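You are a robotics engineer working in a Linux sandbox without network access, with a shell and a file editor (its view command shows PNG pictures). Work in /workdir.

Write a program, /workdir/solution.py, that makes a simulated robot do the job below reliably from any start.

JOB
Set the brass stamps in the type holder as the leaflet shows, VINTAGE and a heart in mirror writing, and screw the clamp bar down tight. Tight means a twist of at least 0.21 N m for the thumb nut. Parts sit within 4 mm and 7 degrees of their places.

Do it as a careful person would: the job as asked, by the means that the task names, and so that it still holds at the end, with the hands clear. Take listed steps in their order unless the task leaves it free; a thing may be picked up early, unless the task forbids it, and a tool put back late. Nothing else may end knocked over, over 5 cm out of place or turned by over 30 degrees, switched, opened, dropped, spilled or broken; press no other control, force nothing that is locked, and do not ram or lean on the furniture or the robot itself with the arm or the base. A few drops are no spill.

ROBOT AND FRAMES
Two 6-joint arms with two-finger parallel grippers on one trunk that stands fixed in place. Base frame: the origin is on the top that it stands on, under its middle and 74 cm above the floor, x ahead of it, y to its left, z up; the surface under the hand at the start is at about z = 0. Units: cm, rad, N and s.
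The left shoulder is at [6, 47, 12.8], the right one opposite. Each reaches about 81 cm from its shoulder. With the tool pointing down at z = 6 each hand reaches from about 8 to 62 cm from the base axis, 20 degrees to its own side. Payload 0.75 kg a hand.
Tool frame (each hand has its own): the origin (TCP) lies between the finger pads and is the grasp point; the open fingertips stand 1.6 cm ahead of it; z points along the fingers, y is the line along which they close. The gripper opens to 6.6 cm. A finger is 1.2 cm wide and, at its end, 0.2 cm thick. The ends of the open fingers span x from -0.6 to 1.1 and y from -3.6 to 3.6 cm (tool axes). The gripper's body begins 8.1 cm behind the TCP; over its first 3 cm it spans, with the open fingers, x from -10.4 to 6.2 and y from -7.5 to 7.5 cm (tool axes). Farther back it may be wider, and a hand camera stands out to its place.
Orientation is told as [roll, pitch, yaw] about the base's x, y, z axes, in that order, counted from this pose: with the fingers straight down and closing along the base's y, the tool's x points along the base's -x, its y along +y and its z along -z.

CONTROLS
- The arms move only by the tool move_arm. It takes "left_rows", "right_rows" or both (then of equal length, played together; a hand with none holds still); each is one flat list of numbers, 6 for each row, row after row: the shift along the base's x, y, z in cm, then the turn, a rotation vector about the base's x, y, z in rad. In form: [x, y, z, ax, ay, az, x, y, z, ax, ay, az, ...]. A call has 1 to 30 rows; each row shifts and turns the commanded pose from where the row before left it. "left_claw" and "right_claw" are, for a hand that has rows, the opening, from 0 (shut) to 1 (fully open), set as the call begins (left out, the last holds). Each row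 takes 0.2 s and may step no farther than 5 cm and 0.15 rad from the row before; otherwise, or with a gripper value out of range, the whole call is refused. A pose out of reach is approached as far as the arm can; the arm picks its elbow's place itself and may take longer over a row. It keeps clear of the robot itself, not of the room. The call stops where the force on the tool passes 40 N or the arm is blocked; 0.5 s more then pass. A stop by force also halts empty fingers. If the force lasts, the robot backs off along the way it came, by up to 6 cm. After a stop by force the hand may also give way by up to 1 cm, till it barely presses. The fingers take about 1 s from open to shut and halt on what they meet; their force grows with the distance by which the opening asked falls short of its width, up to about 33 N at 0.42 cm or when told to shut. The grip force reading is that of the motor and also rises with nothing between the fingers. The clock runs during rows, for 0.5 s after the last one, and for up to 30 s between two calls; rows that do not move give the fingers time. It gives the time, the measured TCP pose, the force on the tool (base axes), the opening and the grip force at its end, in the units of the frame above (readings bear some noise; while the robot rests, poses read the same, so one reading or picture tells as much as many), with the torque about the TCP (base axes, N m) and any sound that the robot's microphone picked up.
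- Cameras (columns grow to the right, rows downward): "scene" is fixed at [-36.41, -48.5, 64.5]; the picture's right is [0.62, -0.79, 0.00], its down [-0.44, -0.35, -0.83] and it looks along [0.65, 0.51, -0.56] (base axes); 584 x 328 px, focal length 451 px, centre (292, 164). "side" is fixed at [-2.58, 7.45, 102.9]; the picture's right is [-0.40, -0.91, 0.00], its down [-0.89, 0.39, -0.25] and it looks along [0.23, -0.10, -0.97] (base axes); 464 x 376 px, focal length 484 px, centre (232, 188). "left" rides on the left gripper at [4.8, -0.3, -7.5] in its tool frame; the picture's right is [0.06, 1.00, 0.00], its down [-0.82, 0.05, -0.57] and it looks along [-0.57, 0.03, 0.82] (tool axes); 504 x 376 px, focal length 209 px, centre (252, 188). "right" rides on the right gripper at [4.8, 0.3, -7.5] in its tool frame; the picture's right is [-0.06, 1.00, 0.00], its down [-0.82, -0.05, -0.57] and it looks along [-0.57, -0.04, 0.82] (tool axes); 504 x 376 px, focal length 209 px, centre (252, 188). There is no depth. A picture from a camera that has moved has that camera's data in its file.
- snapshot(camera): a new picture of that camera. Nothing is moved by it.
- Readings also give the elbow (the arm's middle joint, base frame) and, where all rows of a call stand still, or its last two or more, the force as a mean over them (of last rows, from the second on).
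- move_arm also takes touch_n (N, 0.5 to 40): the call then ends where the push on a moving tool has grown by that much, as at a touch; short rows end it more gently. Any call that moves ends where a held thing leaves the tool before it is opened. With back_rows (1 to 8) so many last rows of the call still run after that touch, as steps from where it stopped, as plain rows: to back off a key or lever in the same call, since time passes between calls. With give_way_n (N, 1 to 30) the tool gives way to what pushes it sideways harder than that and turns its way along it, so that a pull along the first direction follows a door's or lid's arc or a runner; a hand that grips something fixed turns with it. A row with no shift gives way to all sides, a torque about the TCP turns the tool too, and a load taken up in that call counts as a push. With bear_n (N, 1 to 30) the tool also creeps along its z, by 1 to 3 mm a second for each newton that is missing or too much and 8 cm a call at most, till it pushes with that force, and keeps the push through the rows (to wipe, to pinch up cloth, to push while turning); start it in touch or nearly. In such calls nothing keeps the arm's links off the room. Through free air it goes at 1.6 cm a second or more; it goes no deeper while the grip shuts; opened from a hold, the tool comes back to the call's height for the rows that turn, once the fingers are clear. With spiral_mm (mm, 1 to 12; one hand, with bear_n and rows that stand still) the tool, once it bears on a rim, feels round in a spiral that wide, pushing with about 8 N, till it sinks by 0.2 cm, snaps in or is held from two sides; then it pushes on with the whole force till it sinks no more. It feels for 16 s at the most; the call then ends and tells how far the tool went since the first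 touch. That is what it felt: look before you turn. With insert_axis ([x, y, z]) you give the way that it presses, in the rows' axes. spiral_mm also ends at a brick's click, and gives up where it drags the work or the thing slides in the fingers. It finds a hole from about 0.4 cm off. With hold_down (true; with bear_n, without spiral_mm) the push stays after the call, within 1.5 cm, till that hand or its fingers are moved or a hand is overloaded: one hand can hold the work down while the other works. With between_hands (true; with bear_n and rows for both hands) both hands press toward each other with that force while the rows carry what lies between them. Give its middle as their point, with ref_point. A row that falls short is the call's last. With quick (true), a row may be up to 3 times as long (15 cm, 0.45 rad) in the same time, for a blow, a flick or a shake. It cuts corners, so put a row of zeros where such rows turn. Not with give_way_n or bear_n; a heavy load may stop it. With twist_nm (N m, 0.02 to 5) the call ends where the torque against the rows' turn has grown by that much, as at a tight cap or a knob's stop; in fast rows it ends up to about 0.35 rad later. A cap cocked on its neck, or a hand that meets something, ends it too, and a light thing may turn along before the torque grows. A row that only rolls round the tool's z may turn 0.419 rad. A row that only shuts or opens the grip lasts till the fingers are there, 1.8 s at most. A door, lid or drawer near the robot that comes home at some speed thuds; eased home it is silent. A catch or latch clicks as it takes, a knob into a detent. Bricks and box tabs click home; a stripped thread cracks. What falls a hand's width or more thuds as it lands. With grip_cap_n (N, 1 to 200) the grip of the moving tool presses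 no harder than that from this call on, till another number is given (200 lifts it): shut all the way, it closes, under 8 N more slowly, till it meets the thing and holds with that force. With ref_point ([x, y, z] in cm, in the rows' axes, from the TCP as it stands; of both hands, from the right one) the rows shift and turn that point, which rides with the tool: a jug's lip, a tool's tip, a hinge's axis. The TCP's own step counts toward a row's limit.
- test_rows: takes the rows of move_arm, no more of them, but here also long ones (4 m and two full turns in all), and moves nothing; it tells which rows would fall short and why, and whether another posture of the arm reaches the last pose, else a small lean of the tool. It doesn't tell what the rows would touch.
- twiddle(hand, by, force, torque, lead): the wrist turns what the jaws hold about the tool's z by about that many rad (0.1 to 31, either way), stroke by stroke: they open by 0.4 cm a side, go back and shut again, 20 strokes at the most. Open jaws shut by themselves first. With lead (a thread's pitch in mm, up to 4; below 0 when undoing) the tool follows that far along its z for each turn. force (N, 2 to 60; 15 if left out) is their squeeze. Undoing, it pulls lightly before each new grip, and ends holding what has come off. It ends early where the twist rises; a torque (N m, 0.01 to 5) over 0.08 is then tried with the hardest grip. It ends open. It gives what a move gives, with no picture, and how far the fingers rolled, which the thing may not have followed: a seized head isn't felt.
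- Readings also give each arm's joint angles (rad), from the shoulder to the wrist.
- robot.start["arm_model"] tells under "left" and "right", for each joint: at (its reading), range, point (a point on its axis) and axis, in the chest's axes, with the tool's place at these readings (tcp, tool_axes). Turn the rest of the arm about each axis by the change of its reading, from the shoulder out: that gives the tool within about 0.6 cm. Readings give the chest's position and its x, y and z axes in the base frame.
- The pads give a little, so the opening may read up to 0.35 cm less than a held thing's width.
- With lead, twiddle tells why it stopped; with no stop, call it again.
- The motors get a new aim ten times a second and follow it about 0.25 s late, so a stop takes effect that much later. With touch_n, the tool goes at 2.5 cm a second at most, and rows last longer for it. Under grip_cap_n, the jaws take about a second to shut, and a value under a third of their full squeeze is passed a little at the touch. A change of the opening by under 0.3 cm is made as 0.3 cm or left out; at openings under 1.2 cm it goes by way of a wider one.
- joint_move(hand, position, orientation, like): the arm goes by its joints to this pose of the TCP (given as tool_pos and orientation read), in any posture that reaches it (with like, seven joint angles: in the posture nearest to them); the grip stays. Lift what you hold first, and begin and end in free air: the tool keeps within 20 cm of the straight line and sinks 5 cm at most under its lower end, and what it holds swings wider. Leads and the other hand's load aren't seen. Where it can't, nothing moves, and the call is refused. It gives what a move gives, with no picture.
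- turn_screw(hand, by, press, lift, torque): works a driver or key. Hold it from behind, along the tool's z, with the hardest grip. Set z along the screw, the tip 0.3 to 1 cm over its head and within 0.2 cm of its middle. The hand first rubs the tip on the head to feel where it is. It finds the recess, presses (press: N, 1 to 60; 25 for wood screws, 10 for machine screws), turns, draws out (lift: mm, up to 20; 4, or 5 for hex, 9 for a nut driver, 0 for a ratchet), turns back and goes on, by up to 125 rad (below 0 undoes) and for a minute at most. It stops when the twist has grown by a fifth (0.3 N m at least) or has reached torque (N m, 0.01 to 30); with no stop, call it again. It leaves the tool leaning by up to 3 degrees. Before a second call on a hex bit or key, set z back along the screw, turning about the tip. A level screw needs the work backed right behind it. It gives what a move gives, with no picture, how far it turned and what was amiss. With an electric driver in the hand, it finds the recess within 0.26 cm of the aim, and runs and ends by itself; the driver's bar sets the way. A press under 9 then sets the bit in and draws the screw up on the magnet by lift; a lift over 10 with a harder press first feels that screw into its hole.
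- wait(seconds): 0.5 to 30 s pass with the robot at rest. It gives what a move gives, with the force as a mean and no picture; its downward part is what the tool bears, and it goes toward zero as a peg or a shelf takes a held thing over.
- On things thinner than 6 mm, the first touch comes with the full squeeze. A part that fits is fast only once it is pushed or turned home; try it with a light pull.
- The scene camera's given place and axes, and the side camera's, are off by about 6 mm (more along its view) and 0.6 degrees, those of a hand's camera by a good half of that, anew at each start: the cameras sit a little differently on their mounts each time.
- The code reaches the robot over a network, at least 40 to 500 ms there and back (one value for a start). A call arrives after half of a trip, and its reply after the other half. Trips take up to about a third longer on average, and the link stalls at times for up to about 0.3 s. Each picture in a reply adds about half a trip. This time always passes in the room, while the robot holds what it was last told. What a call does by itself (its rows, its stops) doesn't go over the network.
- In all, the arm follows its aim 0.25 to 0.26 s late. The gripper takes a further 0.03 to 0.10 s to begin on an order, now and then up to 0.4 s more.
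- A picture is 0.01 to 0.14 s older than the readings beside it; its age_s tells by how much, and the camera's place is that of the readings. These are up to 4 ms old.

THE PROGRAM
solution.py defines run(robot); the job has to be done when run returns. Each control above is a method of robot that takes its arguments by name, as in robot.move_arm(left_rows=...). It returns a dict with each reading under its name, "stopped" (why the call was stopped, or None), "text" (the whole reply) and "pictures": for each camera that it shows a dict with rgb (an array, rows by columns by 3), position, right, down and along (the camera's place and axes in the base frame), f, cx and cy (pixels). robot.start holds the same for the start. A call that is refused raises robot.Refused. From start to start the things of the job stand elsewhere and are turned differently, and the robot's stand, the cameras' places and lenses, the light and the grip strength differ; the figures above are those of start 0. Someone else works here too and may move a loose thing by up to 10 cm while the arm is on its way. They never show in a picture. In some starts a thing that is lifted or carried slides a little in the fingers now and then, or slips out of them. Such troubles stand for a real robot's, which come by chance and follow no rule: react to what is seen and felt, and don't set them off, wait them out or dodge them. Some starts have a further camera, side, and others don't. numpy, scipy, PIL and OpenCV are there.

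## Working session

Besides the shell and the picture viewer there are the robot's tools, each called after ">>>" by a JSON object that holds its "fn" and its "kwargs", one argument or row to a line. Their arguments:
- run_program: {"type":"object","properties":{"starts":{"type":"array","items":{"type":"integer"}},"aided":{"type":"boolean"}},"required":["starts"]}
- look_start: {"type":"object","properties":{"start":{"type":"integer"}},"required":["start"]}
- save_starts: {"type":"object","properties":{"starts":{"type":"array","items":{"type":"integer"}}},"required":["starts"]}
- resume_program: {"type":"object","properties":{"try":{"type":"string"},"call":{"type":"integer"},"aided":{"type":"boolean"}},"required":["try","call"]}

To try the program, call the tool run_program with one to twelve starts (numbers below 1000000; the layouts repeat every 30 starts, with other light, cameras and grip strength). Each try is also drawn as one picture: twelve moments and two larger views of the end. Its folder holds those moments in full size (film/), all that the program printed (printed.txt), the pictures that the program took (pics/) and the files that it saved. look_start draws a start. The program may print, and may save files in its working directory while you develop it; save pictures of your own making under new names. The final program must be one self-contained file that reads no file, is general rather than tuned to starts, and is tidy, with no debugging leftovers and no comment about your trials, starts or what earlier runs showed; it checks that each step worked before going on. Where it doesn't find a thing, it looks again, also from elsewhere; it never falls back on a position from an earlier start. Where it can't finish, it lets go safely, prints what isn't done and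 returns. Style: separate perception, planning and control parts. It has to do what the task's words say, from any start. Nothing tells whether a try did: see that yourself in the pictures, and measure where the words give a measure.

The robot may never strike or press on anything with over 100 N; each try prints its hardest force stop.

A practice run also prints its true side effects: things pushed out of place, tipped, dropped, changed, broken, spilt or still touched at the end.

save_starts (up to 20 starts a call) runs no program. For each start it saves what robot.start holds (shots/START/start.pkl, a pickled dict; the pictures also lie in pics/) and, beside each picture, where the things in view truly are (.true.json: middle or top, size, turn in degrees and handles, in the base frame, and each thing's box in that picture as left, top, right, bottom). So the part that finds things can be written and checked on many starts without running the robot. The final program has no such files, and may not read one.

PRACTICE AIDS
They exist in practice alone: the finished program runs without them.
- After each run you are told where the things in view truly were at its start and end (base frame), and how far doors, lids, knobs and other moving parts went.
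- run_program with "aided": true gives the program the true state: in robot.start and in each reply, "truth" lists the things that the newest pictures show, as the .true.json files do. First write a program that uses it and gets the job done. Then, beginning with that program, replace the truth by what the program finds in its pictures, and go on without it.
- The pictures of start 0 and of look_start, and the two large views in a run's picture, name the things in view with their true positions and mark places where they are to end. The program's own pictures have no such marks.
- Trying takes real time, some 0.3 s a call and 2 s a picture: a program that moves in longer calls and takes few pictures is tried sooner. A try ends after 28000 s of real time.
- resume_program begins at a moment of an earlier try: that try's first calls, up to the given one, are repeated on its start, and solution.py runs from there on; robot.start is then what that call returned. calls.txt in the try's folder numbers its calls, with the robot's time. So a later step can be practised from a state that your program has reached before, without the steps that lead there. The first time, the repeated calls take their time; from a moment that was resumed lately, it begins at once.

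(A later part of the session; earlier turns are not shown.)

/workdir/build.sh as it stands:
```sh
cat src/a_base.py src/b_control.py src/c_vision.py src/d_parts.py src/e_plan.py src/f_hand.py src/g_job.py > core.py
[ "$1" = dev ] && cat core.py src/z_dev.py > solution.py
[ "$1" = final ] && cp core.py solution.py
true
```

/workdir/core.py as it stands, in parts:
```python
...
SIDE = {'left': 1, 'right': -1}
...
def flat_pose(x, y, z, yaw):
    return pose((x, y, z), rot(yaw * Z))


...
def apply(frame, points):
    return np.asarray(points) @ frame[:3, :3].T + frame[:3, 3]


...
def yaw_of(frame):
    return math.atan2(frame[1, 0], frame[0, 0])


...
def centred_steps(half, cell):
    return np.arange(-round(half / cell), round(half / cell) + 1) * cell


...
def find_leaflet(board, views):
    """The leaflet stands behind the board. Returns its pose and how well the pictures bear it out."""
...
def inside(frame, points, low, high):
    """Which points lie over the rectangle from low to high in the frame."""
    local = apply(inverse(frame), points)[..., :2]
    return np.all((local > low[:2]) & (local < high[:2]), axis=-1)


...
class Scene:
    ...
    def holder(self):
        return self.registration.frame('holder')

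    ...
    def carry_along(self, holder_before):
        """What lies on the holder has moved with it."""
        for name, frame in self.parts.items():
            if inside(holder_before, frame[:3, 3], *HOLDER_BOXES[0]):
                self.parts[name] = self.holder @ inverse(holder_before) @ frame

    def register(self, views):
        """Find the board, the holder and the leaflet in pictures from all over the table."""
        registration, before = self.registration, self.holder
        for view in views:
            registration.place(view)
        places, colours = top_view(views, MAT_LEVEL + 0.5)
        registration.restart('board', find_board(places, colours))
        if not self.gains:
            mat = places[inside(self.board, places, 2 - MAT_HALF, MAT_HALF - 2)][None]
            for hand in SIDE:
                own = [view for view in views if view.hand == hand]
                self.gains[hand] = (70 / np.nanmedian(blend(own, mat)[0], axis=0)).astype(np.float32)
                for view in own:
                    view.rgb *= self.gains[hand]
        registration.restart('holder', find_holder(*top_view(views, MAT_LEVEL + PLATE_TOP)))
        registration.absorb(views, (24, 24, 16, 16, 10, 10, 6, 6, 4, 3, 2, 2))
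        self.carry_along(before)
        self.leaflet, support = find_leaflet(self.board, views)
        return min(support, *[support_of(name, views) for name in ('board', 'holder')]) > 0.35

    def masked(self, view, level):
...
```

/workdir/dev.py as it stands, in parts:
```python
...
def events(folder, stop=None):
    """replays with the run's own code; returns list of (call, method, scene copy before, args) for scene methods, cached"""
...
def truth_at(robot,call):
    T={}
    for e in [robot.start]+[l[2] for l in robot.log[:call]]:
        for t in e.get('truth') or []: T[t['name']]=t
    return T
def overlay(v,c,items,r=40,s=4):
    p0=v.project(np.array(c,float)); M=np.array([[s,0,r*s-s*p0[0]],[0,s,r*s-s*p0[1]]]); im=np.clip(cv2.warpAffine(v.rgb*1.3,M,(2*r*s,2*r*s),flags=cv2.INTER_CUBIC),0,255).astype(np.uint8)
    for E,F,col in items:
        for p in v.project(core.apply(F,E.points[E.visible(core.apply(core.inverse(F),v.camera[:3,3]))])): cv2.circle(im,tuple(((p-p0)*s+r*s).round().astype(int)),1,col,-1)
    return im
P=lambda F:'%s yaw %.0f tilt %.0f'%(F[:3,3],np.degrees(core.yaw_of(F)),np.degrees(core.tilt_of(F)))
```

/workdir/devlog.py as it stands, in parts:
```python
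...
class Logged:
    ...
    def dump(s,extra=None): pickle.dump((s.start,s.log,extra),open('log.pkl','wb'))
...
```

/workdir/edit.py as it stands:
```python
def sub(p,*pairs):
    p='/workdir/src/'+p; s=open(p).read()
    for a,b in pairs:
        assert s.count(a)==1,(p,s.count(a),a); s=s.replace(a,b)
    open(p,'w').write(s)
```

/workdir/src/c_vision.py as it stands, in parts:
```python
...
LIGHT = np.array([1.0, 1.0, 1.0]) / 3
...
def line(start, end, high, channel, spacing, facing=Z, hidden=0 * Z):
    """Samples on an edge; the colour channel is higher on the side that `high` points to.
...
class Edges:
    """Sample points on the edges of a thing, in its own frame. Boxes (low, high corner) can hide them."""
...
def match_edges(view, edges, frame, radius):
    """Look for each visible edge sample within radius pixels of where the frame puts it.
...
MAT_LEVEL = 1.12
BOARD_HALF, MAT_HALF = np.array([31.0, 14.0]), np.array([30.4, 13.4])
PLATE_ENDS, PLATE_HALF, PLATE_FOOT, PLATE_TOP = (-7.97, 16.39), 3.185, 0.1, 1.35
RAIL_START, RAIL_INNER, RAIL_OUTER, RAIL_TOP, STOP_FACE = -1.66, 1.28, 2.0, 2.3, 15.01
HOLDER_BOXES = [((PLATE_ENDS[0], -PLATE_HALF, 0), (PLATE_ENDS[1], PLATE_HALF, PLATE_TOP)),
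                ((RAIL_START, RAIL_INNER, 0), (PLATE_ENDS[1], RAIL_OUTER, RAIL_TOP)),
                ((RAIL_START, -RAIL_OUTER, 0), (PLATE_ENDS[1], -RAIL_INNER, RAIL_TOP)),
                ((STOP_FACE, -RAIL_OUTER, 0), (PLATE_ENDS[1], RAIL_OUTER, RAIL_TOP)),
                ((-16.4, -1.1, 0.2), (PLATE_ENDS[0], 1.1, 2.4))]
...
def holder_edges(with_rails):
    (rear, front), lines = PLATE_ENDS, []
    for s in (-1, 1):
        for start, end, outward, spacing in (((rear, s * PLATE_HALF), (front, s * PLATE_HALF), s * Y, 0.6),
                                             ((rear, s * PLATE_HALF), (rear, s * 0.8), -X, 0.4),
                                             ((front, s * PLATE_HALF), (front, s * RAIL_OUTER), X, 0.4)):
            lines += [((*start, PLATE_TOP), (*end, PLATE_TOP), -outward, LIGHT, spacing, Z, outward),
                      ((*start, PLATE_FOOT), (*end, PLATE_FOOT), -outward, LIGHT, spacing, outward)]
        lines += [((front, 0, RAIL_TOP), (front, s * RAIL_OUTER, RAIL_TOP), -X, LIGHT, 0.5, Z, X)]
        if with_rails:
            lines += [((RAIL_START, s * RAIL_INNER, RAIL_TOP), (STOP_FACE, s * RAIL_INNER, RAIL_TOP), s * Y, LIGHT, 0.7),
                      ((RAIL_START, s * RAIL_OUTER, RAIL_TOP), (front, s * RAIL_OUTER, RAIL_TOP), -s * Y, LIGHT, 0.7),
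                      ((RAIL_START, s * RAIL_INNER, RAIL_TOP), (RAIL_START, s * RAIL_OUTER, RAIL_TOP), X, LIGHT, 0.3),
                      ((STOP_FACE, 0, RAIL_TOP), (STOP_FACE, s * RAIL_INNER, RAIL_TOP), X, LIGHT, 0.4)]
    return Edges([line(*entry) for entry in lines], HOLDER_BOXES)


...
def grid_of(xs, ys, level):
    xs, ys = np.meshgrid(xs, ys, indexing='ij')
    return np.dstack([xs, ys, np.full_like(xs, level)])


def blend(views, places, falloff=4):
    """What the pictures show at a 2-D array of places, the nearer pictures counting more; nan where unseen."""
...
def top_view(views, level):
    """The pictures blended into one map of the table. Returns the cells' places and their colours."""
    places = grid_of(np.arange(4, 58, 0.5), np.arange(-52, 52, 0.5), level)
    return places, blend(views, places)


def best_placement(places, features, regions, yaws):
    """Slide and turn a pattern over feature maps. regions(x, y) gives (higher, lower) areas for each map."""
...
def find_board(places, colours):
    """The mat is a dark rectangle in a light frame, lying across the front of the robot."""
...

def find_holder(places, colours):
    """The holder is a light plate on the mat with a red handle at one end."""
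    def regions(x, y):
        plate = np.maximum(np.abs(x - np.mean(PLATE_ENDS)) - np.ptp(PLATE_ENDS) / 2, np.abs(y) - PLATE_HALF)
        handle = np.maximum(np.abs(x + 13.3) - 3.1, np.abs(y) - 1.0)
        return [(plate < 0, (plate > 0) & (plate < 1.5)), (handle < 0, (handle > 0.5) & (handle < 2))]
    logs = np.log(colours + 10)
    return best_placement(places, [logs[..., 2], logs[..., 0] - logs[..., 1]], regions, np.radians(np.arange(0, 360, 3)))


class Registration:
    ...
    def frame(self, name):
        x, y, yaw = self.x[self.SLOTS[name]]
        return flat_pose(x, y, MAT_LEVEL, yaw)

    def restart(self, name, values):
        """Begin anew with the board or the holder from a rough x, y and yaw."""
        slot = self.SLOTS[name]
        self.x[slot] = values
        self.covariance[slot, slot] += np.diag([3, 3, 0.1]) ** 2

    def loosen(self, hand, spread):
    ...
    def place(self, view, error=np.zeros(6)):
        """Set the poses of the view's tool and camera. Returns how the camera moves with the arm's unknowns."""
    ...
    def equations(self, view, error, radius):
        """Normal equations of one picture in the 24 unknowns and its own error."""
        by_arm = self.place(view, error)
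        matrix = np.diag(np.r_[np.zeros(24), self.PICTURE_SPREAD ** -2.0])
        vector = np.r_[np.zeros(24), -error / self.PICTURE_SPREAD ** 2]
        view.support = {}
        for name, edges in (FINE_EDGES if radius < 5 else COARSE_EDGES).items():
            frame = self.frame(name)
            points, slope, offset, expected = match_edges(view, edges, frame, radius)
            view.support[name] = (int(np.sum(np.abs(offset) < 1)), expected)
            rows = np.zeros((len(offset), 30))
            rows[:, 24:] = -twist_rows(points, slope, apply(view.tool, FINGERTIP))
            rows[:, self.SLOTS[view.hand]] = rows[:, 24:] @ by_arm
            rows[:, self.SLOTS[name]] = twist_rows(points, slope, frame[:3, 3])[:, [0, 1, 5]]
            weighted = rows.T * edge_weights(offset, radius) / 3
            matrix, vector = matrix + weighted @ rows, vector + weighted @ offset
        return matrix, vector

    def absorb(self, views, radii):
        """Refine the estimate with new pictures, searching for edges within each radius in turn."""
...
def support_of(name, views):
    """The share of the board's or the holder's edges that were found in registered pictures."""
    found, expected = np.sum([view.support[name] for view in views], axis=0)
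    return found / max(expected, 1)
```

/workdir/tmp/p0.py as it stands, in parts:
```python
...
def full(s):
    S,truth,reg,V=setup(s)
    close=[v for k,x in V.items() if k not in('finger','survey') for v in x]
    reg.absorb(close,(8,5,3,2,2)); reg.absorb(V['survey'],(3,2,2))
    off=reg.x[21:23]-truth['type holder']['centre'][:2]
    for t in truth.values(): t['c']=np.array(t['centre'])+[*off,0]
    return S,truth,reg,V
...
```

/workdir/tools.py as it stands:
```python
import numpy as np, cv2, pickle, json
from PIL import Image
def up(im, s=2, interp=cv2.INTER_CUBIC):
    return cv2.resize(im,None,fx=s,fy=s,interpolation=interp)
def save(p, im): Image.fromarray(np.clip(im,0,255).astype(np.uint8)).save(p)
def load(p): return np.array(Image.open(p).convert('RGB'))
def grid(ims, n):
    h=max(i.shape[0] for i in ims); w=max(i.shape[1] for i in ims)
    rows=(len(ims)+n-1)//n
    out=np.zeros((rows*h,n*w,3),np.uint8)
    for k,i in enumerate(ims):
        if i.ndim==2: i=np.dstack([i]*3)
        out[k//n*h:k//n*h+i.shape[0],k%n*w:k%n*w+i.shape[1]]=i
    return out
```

```bash
cd /workdir && cat dev.py devlog.py replay.py show.py edit.py; cat tmp/d3.py; ls tmp | head -80; ls runs/014_start35
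```

```text
"""dev: state of a logged run at a call, using the run's own solution.py; plus drawing helpers"""
import sys, importlib.util, numpy as np, cv2, pickle, os
sys.path.insert(0,'/workdir')
import core, devlog, devtrace
from tools import *
np.set_printoptions(precision=2,suppress=True,linewidth=200)
def events(folder, stop=None):
    """replays with the run's own code; returns list of (call, method, scene copy before, args) for scene methods, cached"""
    import copy
    spec=importlib.util.spec_from_file_location('old',folder+'/solution.py'); old=importlib.util.module_from_spec(spec); spec.loader.exec_module(old)
    old.print=lambda *a:None
    robot=devlog.Replay(folder,stop); job=old.Job(robot); ev=[]; depth=[0]
    def fresh(o):
        if isinstance(o,list): return [fresh(x) for x in o]
        if type(o).__name__ in('View','Scene','Registration','Load'):
            n=getattr(core,type(o).__name__); r=n.__new__(n); r.__dict__.update({k:(v if k=='rgb' else fresh(v)) for k,v in o.__dict__.items()}); return r
        return copy.copy(o) if isinstance(o,(dict,np.ndarray)) else o
    def wrap(cls,name):
        f=getattr(cls,name)
        def g(s,*a,**k):
            e=[robot.i,name,fresh(s),fresh(list(a)),k,None]
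            if not depth[0]: ev.append(e)
            depth[0]+=1
            try: e[5]=f(s,*a,**k)
            finally: depth[0]-=1
            return e[5]
        setattr(cls,name,g)
    for n in('confirm','track','identify','register','recheck'): wrap(old.Scene,n)
    wrap(old.Load,'follow')
    try: job.work()
    except devlog.End: pass
    return ev, robot
def truth_at(robot,call):
    T={}
    for e in [robot.start]+[l[2] for l in robot.log[:call]]:
        for t in e.get('truth') or []: T[t['name']]=t
    return T
def overlay(v,c,items,r=40,s=4):
    p0=v.project(np.array(c,float)); M=np.array([[s,0,r*s-s*p0[0]],[0,s,r*s-s*p0[1]]]); im=np.clip(cv2.warpAffine(v.rgb*1.3,M,(2*r*s,2*r*s),flags=cv2.INTER_CUBIC),0,255).astype(np.uint8)
    for E,F,col in items:
        for p in v.project(core.apply(F,E.points[E.visible(core.apply(core.inverse(F),v.camera[:3,3]))])): cv2.circle(im,tuple(((p-p0)*s+r*s).round().astype(int)),1,col,-1)
    return im
P=lambda F:'%s yaw %.0f tilt %.0f'%(F[:3,3],np.degrees(core.yaw_of(F)),np.degrees(core.tilt_of(F)))
"""dev only: logging wrapper + replay"""
import pickle, time, numpy as np
class Logged:
    def __init__(s,robot):
        s.r=robot; s.start=robot.start; s.Refused=robot.Refused; s.log=[]; s.note=None
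    def __getattr__(s,name):
        f=getattr(s.r,name)
        def call(**kw):
            r=f(**kw); e=dict(r)
            if e.get('pictures'): e['pictures']={k:{a:b for a,b in v.items() if a!='rgb'} for k,v in e['pictures'].items()}
            s.log.append((name,kw,e,s.note)); return r
        return call
    def dump(s,extra=None): pickle.dump((s.start,s.log,extra),open('log.pkl','wb'))
def load_log(folder):
    from PIL import Image
    start,log,extra=pickle.load(open(folder+'/log.pkl','rb'))
    import glob,os
    files=sorted((f for f in glob.glob(folder+'/pics/*.png') if not os.path.basename(f).startswith('000')),key=lambda f:int(os.path.basename(f).split('_')[0]))
    it=iter(files)
    for i,(name,kw,e,note) in enumerate(log):
        for k,v in (e.get('pictures') or {}).items():
            f=next(it); assert f.endswith(k+'.png'); v['rgb']=np.array(Image.open(f).convert('RGB')); v['file']=f
    return start,log,extra
class End(BaseException): pass
class Replay:
    Refused=RuntimeError
    def __init__(s,folder,stop=None):
        s.start,s.log,s.extra=load_log(folder); s.i=0; s.stop=stop
    def __getattr__(s,name):
        def call(**kw):
            if s.i>=len(s.log) or (s.stop and s.i>=s.stop): raise End('end')
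            n,k,e,_=s.log[s.i]
            if n!=name: raise End(f'diverged at {s.i+1}: log {n}, asked {name}')
            s.i+=1; return e
        return call
"""dev: python replay.py runs/NNN_startS [stop]  (re-runs the current core on the logged replies)"""
import sys; sys.path.insert(0,'/workdir')
import core, devtrace, devlog
def replay(folder, stop=None, out=None, hook=None):
    robot=devlog.Replay(folder, stop); G=vars(core)
    devtrace.install(G, robot, out or open('/workdir/tmp/replay.txt','w'))
    job=core.Job(robot)
    if hook: hook(job, robot)
    try: job.work()
    except devlog.End as e: print('END', e)
    return job, robot
if __name__=='__main__':
    replay(sys.argv[1], int(sys.argv[2]) if len(sys.argv)>2 else None)
"""dev: python show.py runs/X call call ... [-z x y size]  -> tmp/a.png of the last picture at or before each call"""
import sys; from tools import *; from devlog import load_log
a=sys.argv[2:]; z=None
if '-z' in a: z=[int(v) for v in a[a.index('-z')+1:]]; a=a[:a.index('-z')]
st,log,_=load_log(sys.argv[1]); ims=[]
for c in map(int,a):
    while not log[c-1][2].get('pictures'): c-=1
    im=list(log[c-1][2]['pictures'].values())[0]['rgb'].copy()
    if z: im=up(im[z[1]-z[2]:z[1]+z[2],z[0]-z[2]:z[0]+z[2]],190/z[2])
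    cv2.putText(im,str(c),(5,20),0,.6,(0,255,0),1); ims.append(im)
save('/workdir/tmp/a.png',grid(ims,4 if z else 3))
def sub(p,*pairs):
    p='/workdir/src/'+p; s=open(p).read()
    for a,b in pairs:
        assert s.count(a)==1,(p,s.count(a),a); s=s.replace(a,b)
    open(p,'w').write(s)
import sys; sys.path.insert(0,'/workdir')
from dev import *; from core import *
import collections
R=collections.defaultdict(list)
for s in (31,34,35,38):
    ev,robot=events(f'runs/014_start{s}',640 if s==35 else 70)
    for i,n,sc,a,k,r in ev:
        if n!='register': continue
        V=a[0]
        if not sc.gains: sc.gains={h:1 for h in SIDE}
        ok=sc.register(V); t=truth_at(robot,i)
        print(s,i,r,ok,'leaflet %.2f'%find_leaflet(sc.board,V)[1],[round(support_of(m,V),2) for m in('board','holder')],P(sc.holder),t['type holder']['centre'],t['type holder']['yaw'])
        E=FINE_EDGES['holder']
        for v in V:
            p,sl,off,_=match_edges(v,E,sc.holder,3); l=apply(inverse(sc.holder),p)
            for q,o in zip(l,off/np.linalg.norm(sl,axis=1)):
                if q[2]<1.4: R[('rear' if q[0]<-7.9 else 'front' if q[0]>16.3 else 'long',round(q[2],1))].append(o)
for k,v in R.items(): print(k,len(v),np.percentile(v,[25,50,75]))
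a.png
b.png
c.png
c1.py
cache.py
cache0.pkl
cache1.pkl
cache11.pkl
cache12.pkl
cache15.pkl
cache2.pkl
cache20.pkl
cache23.pkl
cache4.pkl
cache5.pkl
cache8.pkl
cache9.pkl
cmd.py
cmd.txt
d1.py
d2.py
d3.py
db.py
db2.py
e1.py
e2.py
fing.pkl
fing.py
fing2.py
g1.py
g2.py
g3.py
glyph_avg.pkl
glyphs.pkl
h0.py
h1.py
lag.pkl
left.png
m1.py
m10.py
m11.py
m12.py
m2.py
m3.py
m4.py
m5.py
m6.py
m7.py
m8.py
m9.py
o1.txt
o2.txt
p0.py
p1.py
p2.py
q0.py
q1.py
q2.py
q3.py
q4.py
q5.py
q6.py
q7.py
q8.py
q9.py
r1.py
r2.py
r3.py
replay.txt
right.png
s1.py
sc0.png
sc1.png
sc2.png
t1.py
views.pkl
calls.txt
film
film.png
log.pkl
pics
printed.txt
solution.py
trace.txt
```

```bash
cd /workdir && cat > tmp/d4.py <<'EOF'
import sys; sys.path.insert(0,'/workdir')
from dev import *; from core import *
import collections, core
R=collections.defaultdict(list)
(rear, front)=PLATE_ENDS
def E_(kind):
    L=[]
    for s in(-1,1):
        a,b,o=(rear, s * PLATE_HALF), (front, s * PLATE_HALF), s * Y
        if kind=='far': L+=[line((*a,PLATE_TOP),(*b,PLATE_TOP),-o,LIGHT,.6,Z,o)]
        if kind=='neartop': L+=[line((*a,PLATE_TOP),(*b,PLATE_TOP),-o,LIGHT,.6,o)]
        if kind=='nearfoot': L+=[line((*a,PLATE_FOOT),(*b,PLATE_FOOT),-o,LIGHT,.6,o)]
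    return Edges(L,HOLDER_BOXES)
EE={k:E_(k) for k in('far','neartop','nearfoot')}
S={}
for s in (31,34,35,38,30,32):
    ev,robot=events(f'runs/014_start{s}',640 if s==35 else 70)
    for i,n,sc,a,k,r in ev:
        if n!='register': continue
        V=a[0]
        S[s,i]=(sc,V,truth_at(robot,i))
        if i>100: continue
        import copy
        sc=copy.deepcopy(sc); V=copy.deepcopy(V)
        sc.gains={h:1 for h in SIDE}
        ok=sc.register(V)
        out=[]
        for kk,E in EE.items():
            o=[];N=0
            for v in V:
                p,sl,off,c=match_edges(v,E,sc.holder,3); o+=list(off); N+=c
            o=np.array(o); out.append('%s %d/%d %s'%(kk,len(o),N,np.percentile(o,[10,25,50,75,90])))
        print(s,*out,sep=' | ')
pickle.dump({k:v for k,v in S.items() if k[1]>100},open('tmp/reg35.pkl','wb'))
EOF
sh build.sh; python tmp/d4.py
```

```text
31 | far 426/426 [-0.41 -0.32 -0.13 -0.03  0.07] | neartop 193/193 [-0.64 -0.38 -0.12  0.02  0.3 ] | nearfoot 194/197 [0.08 0.47 1.81 2.9  3.08]
34 | far 349/349 [-0.29 -0.1   0.02  0.25  0.47] | neartop 179/179 [-0.35 -0.18 -0.03  0.09  0.26] | nearfoot 180/188 [-0.21 -0.04  0.07  0.75  2.98]
35 | far 395/396 [-0.34 -0.13  0.02  0.21  0.43] | neartop 119/120 [-0.08  0.01  0.11  0.26  0.33] | nearfoot 116/126 [-0.11  0.02  0.24  2.59  3.05]
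38 | far 490/491 [-0.23 -0.08  0.02  0.13  0.31] | neartop 285/286 [-0.11 -0.02  0.09  0.3   0.4 ] | nearfoot 251/290 [-0.04  0.17  1.02  2.41  2.81]
30 | far 467/469 [-0.42 -0.34 -0.19 -0.09  0.  ] | neartop 118/118 [-0.4  -0.33 -0.19 -0.03  0.11] | nearfoot 109/124 [-0.09  0.4   1.91  3.02  3.1 ]
32 | far 601/601 [-0.34 -0.24 -0.07  0.05  0.23] | neartop 173/173 [-0.46 -0.37 -0.19  0.01  0.2 ] | nearfoot 126/179 [0.24 0.59 1.29 1.48 1.67]
```

```bash
cd /workdir && python - <<'EOF'
from edit import sub
sub('c_vision.py',("""        for start, end, outward, spacing in (((rear, s * PLATE_HALF), (front, s * PLATE_HALF), s * Y, 0.6),
                                             ((rear, s * PLATE_HALF), (rear, s * 0.8), -X, 0.4),
                                             ((front, s * PLATE_HALF), (front, s * RAIL_OUTER), X, 0.4)):
            lines += [((*start, PLATE_TOP), (*end, PLATE_TOP), -outward, LIGHT, spacing, Z, outward),
                      ((*start, PLATE_FOOT), (*end, PLATE_FOOT), -outward, LIGHT, spacing, outward)]
        lines += [((front, 0, RAIL_TOP), (front, s * RAIL_OUTER, RAIL_TOP), -X, LIGHT, 0.5, Z, X)]
""","""        for x, y, outward in ((rear, 0.8, -X), (front, RAIL_OUTER, X)):
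            lines += [((x, s * PLATE_HALF, PLATE_TOP), (x, s * y, PLATE_TOP), -outward, LIGHT, 0.4, Z, outward),
                      ((x, s * PLATE_HALF, PLATE_FOOT), (x, s * y, PLATE_FOOT), -outward, LIGHT, 0.4, outward)]
        lines += [((rear, s * PLATE_HALF, PLATE_TOP), (front, s * PLATE_HALF, PLATE_TOP), -s * Y, LIGHT, 0.6),
                  ((front, 0, RAIL_TOP), (front, s * RAIL_OUTER, RAIL_TOP), -X, LIGHT, 0.5, Z, X)]
"""))
EOF
sh build.sh
cat > tmp/d5.py <<'EOF'
import sys; sys.path.insert(0,'/workdir')
from dev import *; from core import *
import collections, core, copy
(rear, front)=PLATE_ENDS
def E_(kind,which):
    L=[]
    for s in(-1,1):
        x,y,o=((rear, 0.8, -X), (front, RAIL_OUTER, X))[which]
        a,b=(x,s*PLATE_HALF),(x,s*y)
        if kind=='far': L+=[line((*a,PLATE_TOP),(*b,PLATE_TOP),-o,LIGHT,.4,Z,o)]
        if kind=='neartop': L+=[line((*a,PLATE_TOP),(*b,PLATE_TOP),-o,LIGHT,.4,o)]
        if kind=='nearfoot': L+=[line((*a,PLATE_FOOT),(*b,PLATE_FOOT),-o,LIGHT,.4,o)]
    return Edges(L,HOLDER_BOXES)
EE={(k,w):E_(k,w) for w in (0,1) for k in('far','neartop','nearfoot')}
for s in (31,34,35,38,30,32):
    ev,robot=events(f'runs/014_start{s}',70)
    for i,n,sc,a,k,r in ev:
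        if n!='register': continue
        V=a[0]
        sc.gains={h:1 for h in SIDE}
        ok=sc.register(V)
        out=[]
        for kk,E in EE.items():
            o=[];N=0
            for v in V:
                p,sl,off,c=match_edges(v,E,sc.holder,3); o+=list(off); N+=c
            o=np.array(o); out.append('%s%d %d/%d %s'%(*kk,len(o),N,np.percentile(o,[10,50,90]).round(1) if len(o) else ''))
        print(s,*out,sep=' | ')
EOF
python tmp/d5.py
```

```text
31 | far0 62/63 [-0.6 -0.1  0.2] | neartop0 33/33 [0.  0.5 0.9] | nearfoot0 26/30 [-0.2  1.5  2.7] | far1 28/28 [-1.1 -0.3  0. ] | neartop1 12/12 [-0.6 -0.2 -0.1] | nearfoot1 12/12 [-0.1  0.   0.3]
34 | far0 75/75 [-0.4 -0.1  0.1] | neartop0 29/29 [-0.9  0.3  0.5] | nearfoot0 28/29 [-0.1  0.1  1.1] | far1 21/21 [-0.8 -0.2  0.1] | neartop1 12/12 [-0.6 -0.4 -0.1] | nearfoot1 12/12 [-0.3 -0.   0.2]
35 | far0 46/46 [-0.9 -0.2  0.1] | neartop0 18/18 [-0.4 -0.1  0. ] | nearfoot0 16/16 [-0.   0.1  0.3] | far1 19/19 [-0.6 -0.5 -0.2] | neartop1 23/23 [-0.1  0.5  0.8] | nearfoot1 22/24 [-0.3  0.1  1.4]
38 | far0 79/79 [-0.4 -0.1  0.1] | neartop0 25/25 [-0.4 -0.1  0.4] | nearfoot0 19/19 [-0.2 -0.   0.3] | far1 28/28 [-0.5 -0.3  0.1] | neartop1 35/35 [-0.7  0.1  0.4] | nearfoot1 33/33 [-0.3  0.1  0.3]
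30 | far0 76/76 [-0.9 -0.3  0. ] | neartop0 23/23 [-0.   0.1  0.5] | nearfoot0 21/22 [-0.3  0.1  0.5] | far1 42/42 [-1.3 -0.4  0.1] | neartop1 10/10 [-0.1  0.   0.4] | nearfoot1 15/15 [-0.1  0.1  0.3]
32 | far0 63/63 [-0.8 -0.2  0. ] | neartop0 43/43 [-0.2  0.1  0.3] | nearfoot0 43/45 [-0.1  0.3  2.5] | far1 36/36 [-0.9 -0.5 -0. ] | neartop1 15/15 [0.1 0.3 0.8] | nearfoot1 16/16 [-0.1  0.1  0.3]
```

```bash
cd /workdir && python - <<'EOF'
from edit import sub
sub('c_vision.py',('''def find_holder(places, colours):
    """The holder is a light plate on the mat with a red handle at one end."""
    def regions(x, y):
        plate = np.maximum(np.abs(x - np.mean(PLATE_ENDS)) - np.ptp(PLATE_ENDS) / 2, np.abs(y) - PLATE_HALF)
        handle = np.maximum(np.abs(x + 13.3) - 3.1, np.abs(y) - 1.0)
        return [(plate < 0, (plate > 0) & (plate < 1.5)), (handle < 0, (handle > 0.5) & (handle < 2))]
    logs = np.log(colours + 10)
    return best_placement(places, [logs[..., 2], logs[..., 0] - logs[..., 1]], regions, np.radians(np.arange(0, 360, 3)))
''','''def find_holder(places, colours, channel):
    """The holder is a plate with a red handle at one end. It stands out in blue when empty, and in green when full."""
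    def regions(x, y):
        plate = np.maximum(np.abs(x - np.mean(PLATE_ENDS)) - np.ptp(PLATE_ENDS) / 2, np.abs(y) - PLATE_HALF)
        handle = np.maximum(np.abs(x + 13.3) - 3.1, np.abs(y) - 1.0)
        return [(plate < 0, (plate > 0) & (plate < 1.5)), (handle < 0, (handle > 0.5) & (handle < 2))]
    logs = np.log(colours + 10)
    return best_placement(places, [logs[..., channel], logs[..., 0] - logs[..., 1]], regions, np.radians(np.arange(0, 360, 3)))
'''),
('''    def restart(self, name, values):
        """Begin anew with the board or the holder from a rough x, y and yaw."""
        slot = self.SLOTS[name]
        self.x[slot] = values
        self.covariance[slot, slot] += np.diag([3, 3, 0.1]) ** 2
''','''    def restarted(self, views, board, holder):
        """A new estimate from pictures of the whole table, beginning with a rough x, y and yaw of the board and the holder."""
        result = copy.deepcopy(self)
        result.x[18:] = *board, *holder
        result.covariance[18:, 18:] += np.diag([3, 3, 0.1] * 2) ** 2
        result.absorb(views, (24, 24, 16, 16, 10, 10, 6, 6, 4, 3, 2, 2))
        return result
'''),
("""            self.place(view, error)
            view.error = error
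""","""            self.place(view, error)
"""))
sub('d_parts.py',('''        registration, before = self.registration, self.holder
        for view in views:
            registration.place(view)
        places, colours = top_view(views, MAT_LEVEL + 0.5)
        registration.restart('board', find_board(places, colours))
        if not self.gains:
            mat = places[inside(self.board, places, 2 - MAT_HALF, MAT_HALF - 2)][None]
            for hand in SIDE:
                own = [view for view in views if view.hand == hand]
                self.gains[hand] = (70 / np.nanmedian(blend(own, mat)[0], axis=0)).astype(np.float32)
                for view in own:
                    view.rgb *= self.gains[hand]
        registration.restart('holder', find_holder(*top_view(views, MAT_LEVEL + PLATE_TOP)))
        registration.absorb(views, (24, 24, 16, 16, 10, 10, 6, 6, 4, 3, 2, 2))
        self.carry_along(before)
        self.leaflet, support = find_leaflet(self.board, views)
        return min(support, *[support_of(name, views) for name in ('board', 'holder')]) > 0.35
''','''        def support(holder):
            self.registration.restarted(views, board, holder)
            return min(support_of(name, views) for name in ('board', 'holder'))

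        board, before = find_board(*top_view(views, MAT_LEVEL + 0.5)), self.holder
        if not self.gains:
            self.balance_colours(views, flat_pose(*board[:2], MAT_LEVEL, board[2]))
        holders = [find_holder(*top_view(views, MAT_LEVEL + PLATE_TOP), channel) for channel in (2, 1)]
        holders += [] if self.leaflet is None else [(*before[:2, 3], yaw_of(before))]
        registration = self.registration.restarted(views, board, max(holders, key=support))
        leaflet, leaflet_support = find_leaflet(registration.frame('board'), views)
        if min(leaflet_support, support_of('board', views), support_of('holder', views)) < 0.35:
            return False
        self.registration, self.leaflet = registration, leaflet
        self.carry_along(before)
        return True
'''),
('''    def register(self, views):
''','''    def balance_colours(self, views, board):
        """Scale the colours of each camera so that the mat is the same grey in all its pictures."""
        mat = apply(board, grid_of(*[centred_steps(half - 2, 0.5) for half in MAT_HALF], 0.0).reshape(1, -1, 3))
        for hand in SIDE:
            own = [view for view in views if view.hand == hand]
            self.gains[hand] = (70 / np.nanmedian(blend(own, mat)[0], axis=0)).astype(np.float32)
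            for view in own:
                view.rgb *= self.gains[hand]

    def register(self, views):
'''))
EOF
sh build.sh
cat > tmp/d6.py <<'EOF'
import sys,time; sys.path.insert(0,'/workdir')
from dev import *; from core import *
import core
(sc,V,t),=pickle.load(open('tmp/reg35.pkl','rb')).values()
for v in V: sc.registration.place(v)
for ch in (2,1,0): print(find_holder(*top_view(V, MAT_LEVEL + PLATE_TOP), ch)*[1,1,57.3])
t0=time.time();print(sc.register(V),time.time()-t0,P(sc.holder),t['type holder']['centre'],t['type holder']['yaw'],[support_of(n,V) for n in('board','holder')])
pl,co=top_view(V, MAT_LEVEL + PLATE_TOP); save('tmp/a.png',up(np.nan_to_num(co[::-1,::-1]).clip(0,255).astype(np.uint8),4))
EOF
python tmp/d6.py
```

```text
Traceback (most recent call last):
  File "/workdir/tmp/d6.py", line 4, in <module>
    (sc,V,t),=pickle.load(open('tmp/reg35.pkl','rb')).values()
    ^^^^^^^^^
ValueError: too many values to unpack (expected 1)
```

View /workdir/tmp/a.png

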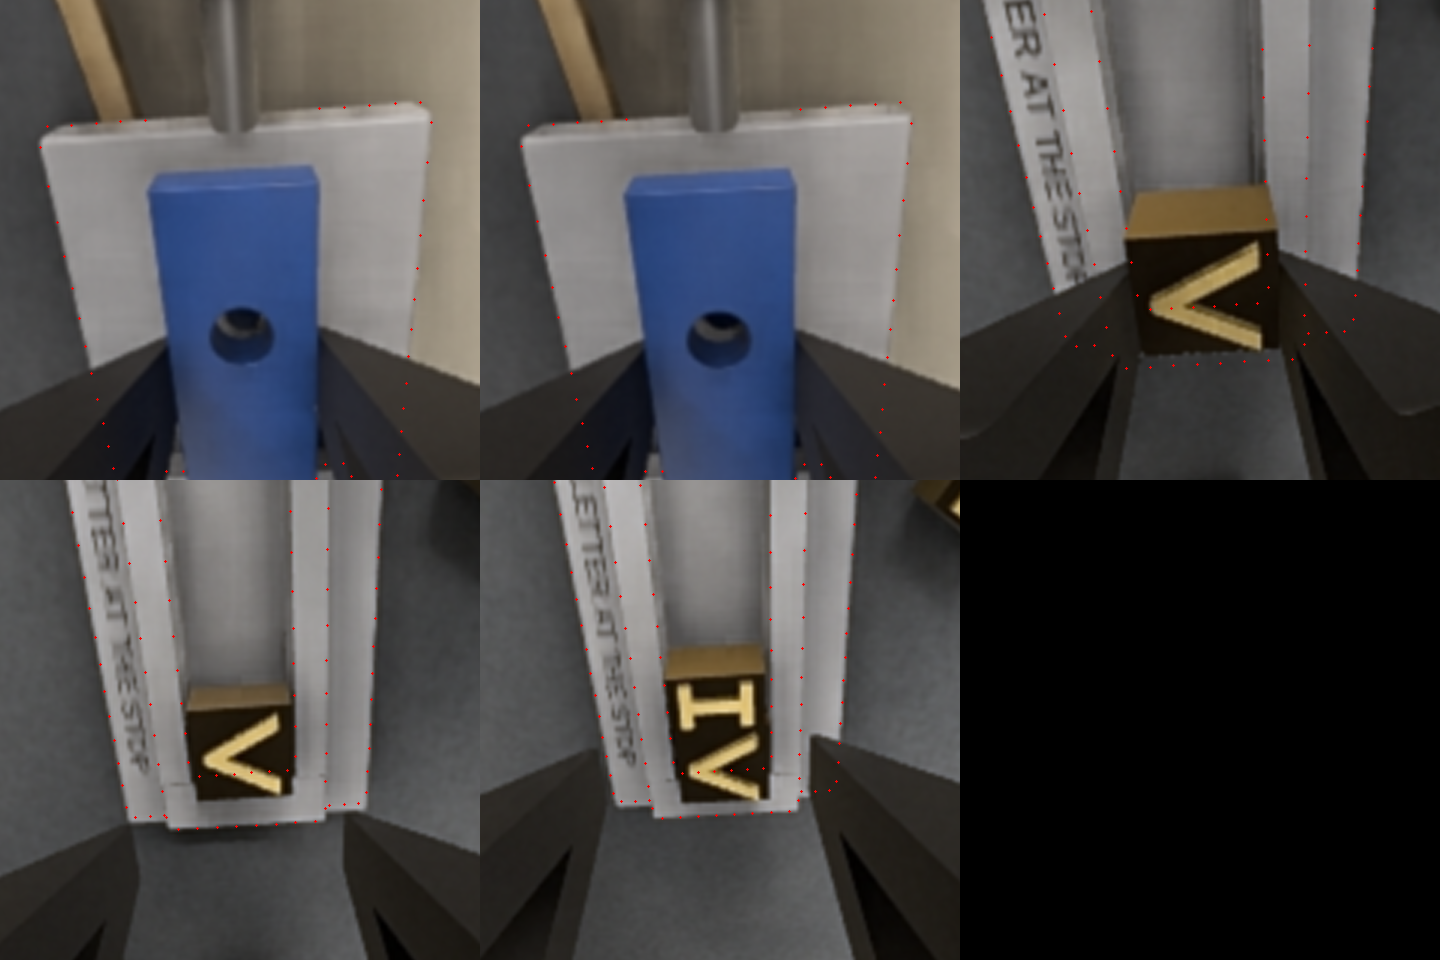

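```bash
cd /workdir && cat > tmp/d6.py <<'EOF'
import sys,time; sys.path.insert(0,'/workdir')
from dev import *; from core import *
import core
for key,(sc,V,t) in pickle.load(open('tmp/reg35.pkl','rb')).items():
    for v in V: sc.registration.place(v)
    print(key,[(find_holder(*top_view(V, MAT_LEVEL + PLATE_TOP), ch)*[1,1,57.3]).round(1).tolist() for ch in (2,1,0)])
    t0=time.time();print(sc.register(V),round(time.time()-t0,1),P(sc.holder),t['type holder']['centre'],t['type holder']['yaw'],[round(support_of(n,V),2) for n in('board','holder')])
EOF
python tmp/d6.py
```

```text
(35, 137) [[15.5, -10.0, 78.0], [15.5, -10.0, 78.0], [15.5, -10.0, 78.0]]
True 2.7 [15.21 -9.96  1.12] yaw 79 tilt 0 [14.9, -10.0, 2.6] 78.0 [np.float64(0.82), np.float64(0.96)]
(35, 616) [[11.5, -9.5, 93.0], [15.5, -9.5, 78.0], [15.5, -9.5, 78.0]]
True 2.8 [15.2  -9.95  1.12] yaw 79 tilt 0 [14.9, -10.0, 2.6] 78.0 [np.float64(0.89), np.float64(0.85)]
```

```bash
cd /workdir; grep -v "in hand" runs/014_start35/trace.txt | head -50 | cut -c1-190; echo; grep -n "heart" runs/014_start30/trace.txt | cut -c1-200 | head -30
```

```text
  18 survey
  67 survey done: holder [ 15.23 -10.     1.12] yaw 79 tilt 0 sought ['I', 'N', 'bar'] unknown [[31.0, 27.0], [47.0, -29.0], [42.0, -26.0]]
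  74       track True {'board': (33, 75), 'holder': (119, 180)} [-0.12 -0.19 -0.  ]
  77 inspected [30.81 27.07  1.48] sought ['I', 'N'] unknown [[47.0, -29.0], [42.0, -26.0]]
  77       [30.41 26.71  1.64] yaw 129 tilt 0 | bar [39.24 -7.66  0.52] yaw 50 tilt 0 | true [39.   -7.45] z 0.48 yaw 50 tilt 0
  80       track True {'board': (43, 100), 'holder': (169, 176)} [0.04 0.14 0.  ]
  87 inspected [ 47.25 -29.37   0.7 ] sought ['I'] unknown []
  87       [ 46.39 -29.7    1.02] yaw 87 tilt 180 | N [-13.06 -34.56  -0.1 ] yaw 9 tilt 180 | true [-13.1  -34.58] z -0.02 yaw -171 tilt 90
  87 !!!! Setback: not found: I
  87 survey
 137       confirm nut True [-0.04 -0.01  0.05] 0.80
 137       confirm bar True [ 0.03  0.02 -0.  ] 0.82
 137 survey done: holder [15.2  -9.98  1.12] yaw 79 tilt 0 sought ['I'] unknown [[41.0, -26.0]]
 147 inspected [ 41.5  -26.42   1.82] sought [] unknown []
 147       [ 40.91 -26.71   2.3 ] yaw 141 tilt 0 | I [-11.28 -28.54   1.18] yaw 63 tilt 0 | true [-11.21 -28.55] z 1.18 yaw 63 tilt 0
 148 PICK V left [33.25 15.77  2.33] yaw -171 tilt 0 lean 0 open 4.0 cost 0.1 -> seat
 150       track True {'board': (24, 29), 'holder': (9, 12)} [-0.09 -0.16  0.  ]
 156    held [0.32 0.   1.45] want [0.27 0.   1.6 ] w 2.13 f 24.2
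 162    lined [ 0.02  0.01 -0.02]
 163    lower (-0.45, 0, 0.05) at [-0.44 -0.02  0.11] True F [-0.1, -1.0, 0.4]
 164    release [14.    0.02  2.64] yaw -0 tilt 0 F [2.1, -5.6, 0.1]
 167    check V [14.01  0.04  2.53] yaw 1 tilt 0 | true [13.79  0.07] z 2.58 yaw -0 tilt 0
 168 PICK I right [ 40.91 -26.71   2.3 ] yaw -39 tilt 0 lean 0 open 4.0 cost 0.5 -> seat
 178    held [-0.12 -0.    1.65] want [-0.08  0.    1.6 ] w 2.11 f 24.4
 187    lined [ 0.03 -0.01  0.01]
 188    lower (-0.45, 0, 0.05) at [-0.4   0.    0.08] True F [-0.1, 0.6, 0.7]
 189    release [12.46 -0.02  2.58] yaw 0 tilt 0 F [-1.9, -6.3, -0.9]
 192    check I [12.41 -0.03  2.53] yaw 0 tilt 0 | true [12.16  0.03] z 2.58 yaw -180 tilt 0
 192 PICK N right [ 46.58 -29.69   1.03] yaw 89 tilt 180 lean 50 open 3.6 cost 2.2 -> [ 25.   -10.     2.22] yaw -1 tilt 90
 201    held [0.28 0.   1.2 ] want [0.27 0.   1.2 ] w 1.77 f 24.3
 206    release [ 2.03 -9.57  1.35] yaw -79 tilt 90 F [-1.1, -3.2, 6.7]
 219 inspected [ 25.   -10.     2.22] sought [] unknown []
 219       [ 24.92 -10.42   2.35] yaw -1 tilt 90 | N [ 1.49 -9.64  1.23] yaw -80 tilt 90 | true [ 1.63 -9.57] z 1.18 yaw 101 tilt 180
 219    check N [ 1.49 -9.64  1.23] yaw -80 tilt 90 | true [ 1.63 -9.57] z 1.18 yaw 101 tilt 180
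 219 PICK N right [ 24.92 -10.42   2.35] yaw -1 tilt 90 lean 40 open 3.6 cost 1.5 -> [26.   -6.    2.47] yaw 118 tilt 11
 227    held [ 0.23 -0.    1.24] want [0.27 0.   1.2 ] w 1.77 f 23.8
 232    release [ 6.06 -9.78  1.42] yaw 40 tilt 11 F [0.3, 0.4, 0.4]
 235       confirm N False [0. 0. 0.] 0.24
 245 inspected [26.   -6.    2.27] sought [] unknown []
 245       [25.98 -5.87  2.14] yaw 118 tilt 180 | N [ 6.17 -9.74  1.02] yaw 39 tilt 180 | true [ 6.16 -9.73] z 1.08 yaw -141 tilt 90
 245    check N [ 6.17 -9.74  1.02] yaw 39 tilt 180 | true [ 6.16 -9.73] z 1.08 yaw -141 tilt 90
 245 PICK N right [25.98 -5.87  2.14] yaw 118 tilt 180 lean 30 open 3.6 cost 2.3 -> [26.   -6.    2.43] yaw -2 tilt 101
 255    held [ 0.05 -0.    1.2 ] want [0.27 0.   1.2 ] w 1.77 f 24.2
 260    release [ 5.98 -9.71  1.28] yaw -82 tilt 102 F [2.0, -1.1, 1.6]
 272 inspected [26.   -6.    2.22] sought [] unknown []
 272       [25.95 -6.12  2.35] yaw 177 tilt 91 | N [ 5.92 -9.77  1.23] yaw 98 tilt 91 | true [ 5.75 -9.72] z 1.18 yaw 99 tilt 180
 272    check N [ 5.92 -9.77  1.23] yaw 98 tilt 91 | true [ 5.75 -9.72] z 1.18 yaw 99 tilt 180
 273 PICK N left [25.95 -6.12  2.35] yaw 177 tilt 91 lean 40 open 3.6 cost 1.5 -> [25.   11.    2.27] yaw 57 tilt 0
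 281    held [0.13 0.   1.25] want [0.27 0.   1.2 ] w 1.77 f 24.1
 283       track True {'board': (47, 76), 'holder': (69, 100)} [ 0.   -0.22  0.  ]

114: 394 PICK heart left [27.78 11.01  2.29] yaw 102 tilt 0 lean 0 open 4.0 cost 0.0 -> seat
119: 418       [28.49  8.86  2.23] yaw 21 tilt 90 | heart [-3.38  7.92  1.11] yaw 111 tilt 90 | true [-3.4  7.9] z 1.18 yaw 111 tilt 180
120: 420 PICK heart right [28.49  8.86  2.23] yaw 21 tilt 90 lean 40 open 4.3 cost 1.4 -> [30.    0.    2.47] yaw 111 tilt 11
121: 436 !!!! Setback: the fingers met something on the way to heart
122: 448 inspected [28.49  8.86  2.23] sought ['heart'] unknown [[29.0, 9.0]]
126: 498 survey done: holder [20.68  5.5   1.12] yaw -90 tilt 0 sought ['heart'] unknown [[29.0, 9.0]]
127: 508 inspected [29.07  9.04  1.82] sought ['heart'] unknown [[29.0, 9.0]]
128: 508 !!!! Setback: not found: heart
132: 557 survey done: holder [20.69  5.53  1.12] yaw -90 tilt 0 sought ['heart'] unknown [[29.0, 9.0]]
133: 567 inspected [28.84  9.16  1.82] sought ['heart'] unknown [[29.0, 9.0]]
134: 567 !!!! Setback: not found: heart
138: 617 survey done: holder [20.72  5.52  1.12] yaw -90 tilt 0 sought ['heart'] unknown [[29.0, 9.0]]
139: 627 inspected [29.08  9.05  1.82] sought ['heart'] unknown [[29.0, 9.0]]
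140: 627 !!!! Setback: not found: heart
144: 676 survey done: holder [20.7   5.52  1.12] yaw -90 tilt 0 sought ['heart'] unknown [[29.0, 9.0]]
145: 686 inspected [29.08  9.05  1.82] sought ['heart'] unknown [[29.0, 9.0]]
146: 686 !!!! Setback: not found: heart
150: 735 survey done: holder [20.7   5.53  1.12] yaw -90 tilt 0 sought ['heart'] unknown [[29.0, 9.0]]
151: 745 inspected [28.9   9.16  1.82] sought ['heart'] unknown [[29.0, 9.0]]
152: 745 !!!! Setback: not found: heart
156: 795 survey done: holder [20.71  5.52  1.12] yaw -90 tilt 0 sought ['heart'] unknown [[29.0, 9.0]]
157: 805 inspected [29.    9.07  1.82] sought ['heart'] unknown [[29.0, 9.0]]
158: 805 !!!! Setback: not found: heart
159: 808 !!!! Not done: heart is not in its place; bar is not in its place; nut is not in its place; the nut is not tight
```

```bash
cd /workdir && cat > tmp/d7.py <<'EOF'
import sys,time; sys.path.insert(0,'/workdir')
from dev import *; from core import *
import core
C=[]
for s,stop in((35,330),(30,460)):
    ev,robot=events(f'runs/014_start{s}',stop)
    for i,n,sc,a,k,r in ev:
        if n=='identify' and k.get('close'): C.append((s,i,sc,a,truth_at(robot,i)))
pickle.dump(C,open('tmp/ident.pkl','wb'))
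ims=[]
for s,i,sc,a,t in C:
    print(s,i,a[1],sc.sought,len(a[0]))
    if (s,i) in((35,87),(35,219),(35,245),(30,418),(30,448)):
        for v in a[0]: ims.append(overlay(v,a[1],[],r=36,s=4))
save('tmp/a.png',grid(ims,4))
EOF
python tmp/d7.py
```

```text
35 77 [30.81 27.07  1.48] ['I', 'N', 'bar'] 4
35 87 [ 47.25 -29.37   0.7 ] ['I', 'N'] 4
35 147 [ 41.5  -26.42   1.82] ['I'] 4
35 219 [ 25.   -10.     2.22] ['N'] 4
35 245 [26.   -6.    2.27] ['N'] 4
35 272 [26.   -6.    2.22] ['N'] 4
35 298 [25.   11.    2.27] ['N'] 4
35 327 [25.   11.    2.27] ['N'] 4
30 77 [35.57 34.42  0.7 ] ['T', 'G', 'bar', 'nut'] 4
30 87 [38.8  27.24  0.91] ['T', 'G', 'nut'] 4
30 95 [36.51 -0.14  1.66] ['T', 'G'] 3
30 106 [ 34.8  -12.99   1.82] ['T'] 4
30 191 [ 28.35 -28.87   2.31] ['N'] 4
30 206 [ 28.24 -28.81   2.33] ['N'] 4
30 221 [ 28.22 -28.81   2.34] ['N'] 4
30 236 [ 28.23 -28.81   2.34] ['N'] 4
30 251 [ 28.22 -28.81   2.33] ['N'] 4
30 294 [ 34.29 -13.18   2.31] ['T'] 4
30 418 [27.78 11.01  2.29] ['heart'] 4
30 448 [28.49  8.86  2.23] ['heart'] 4
```

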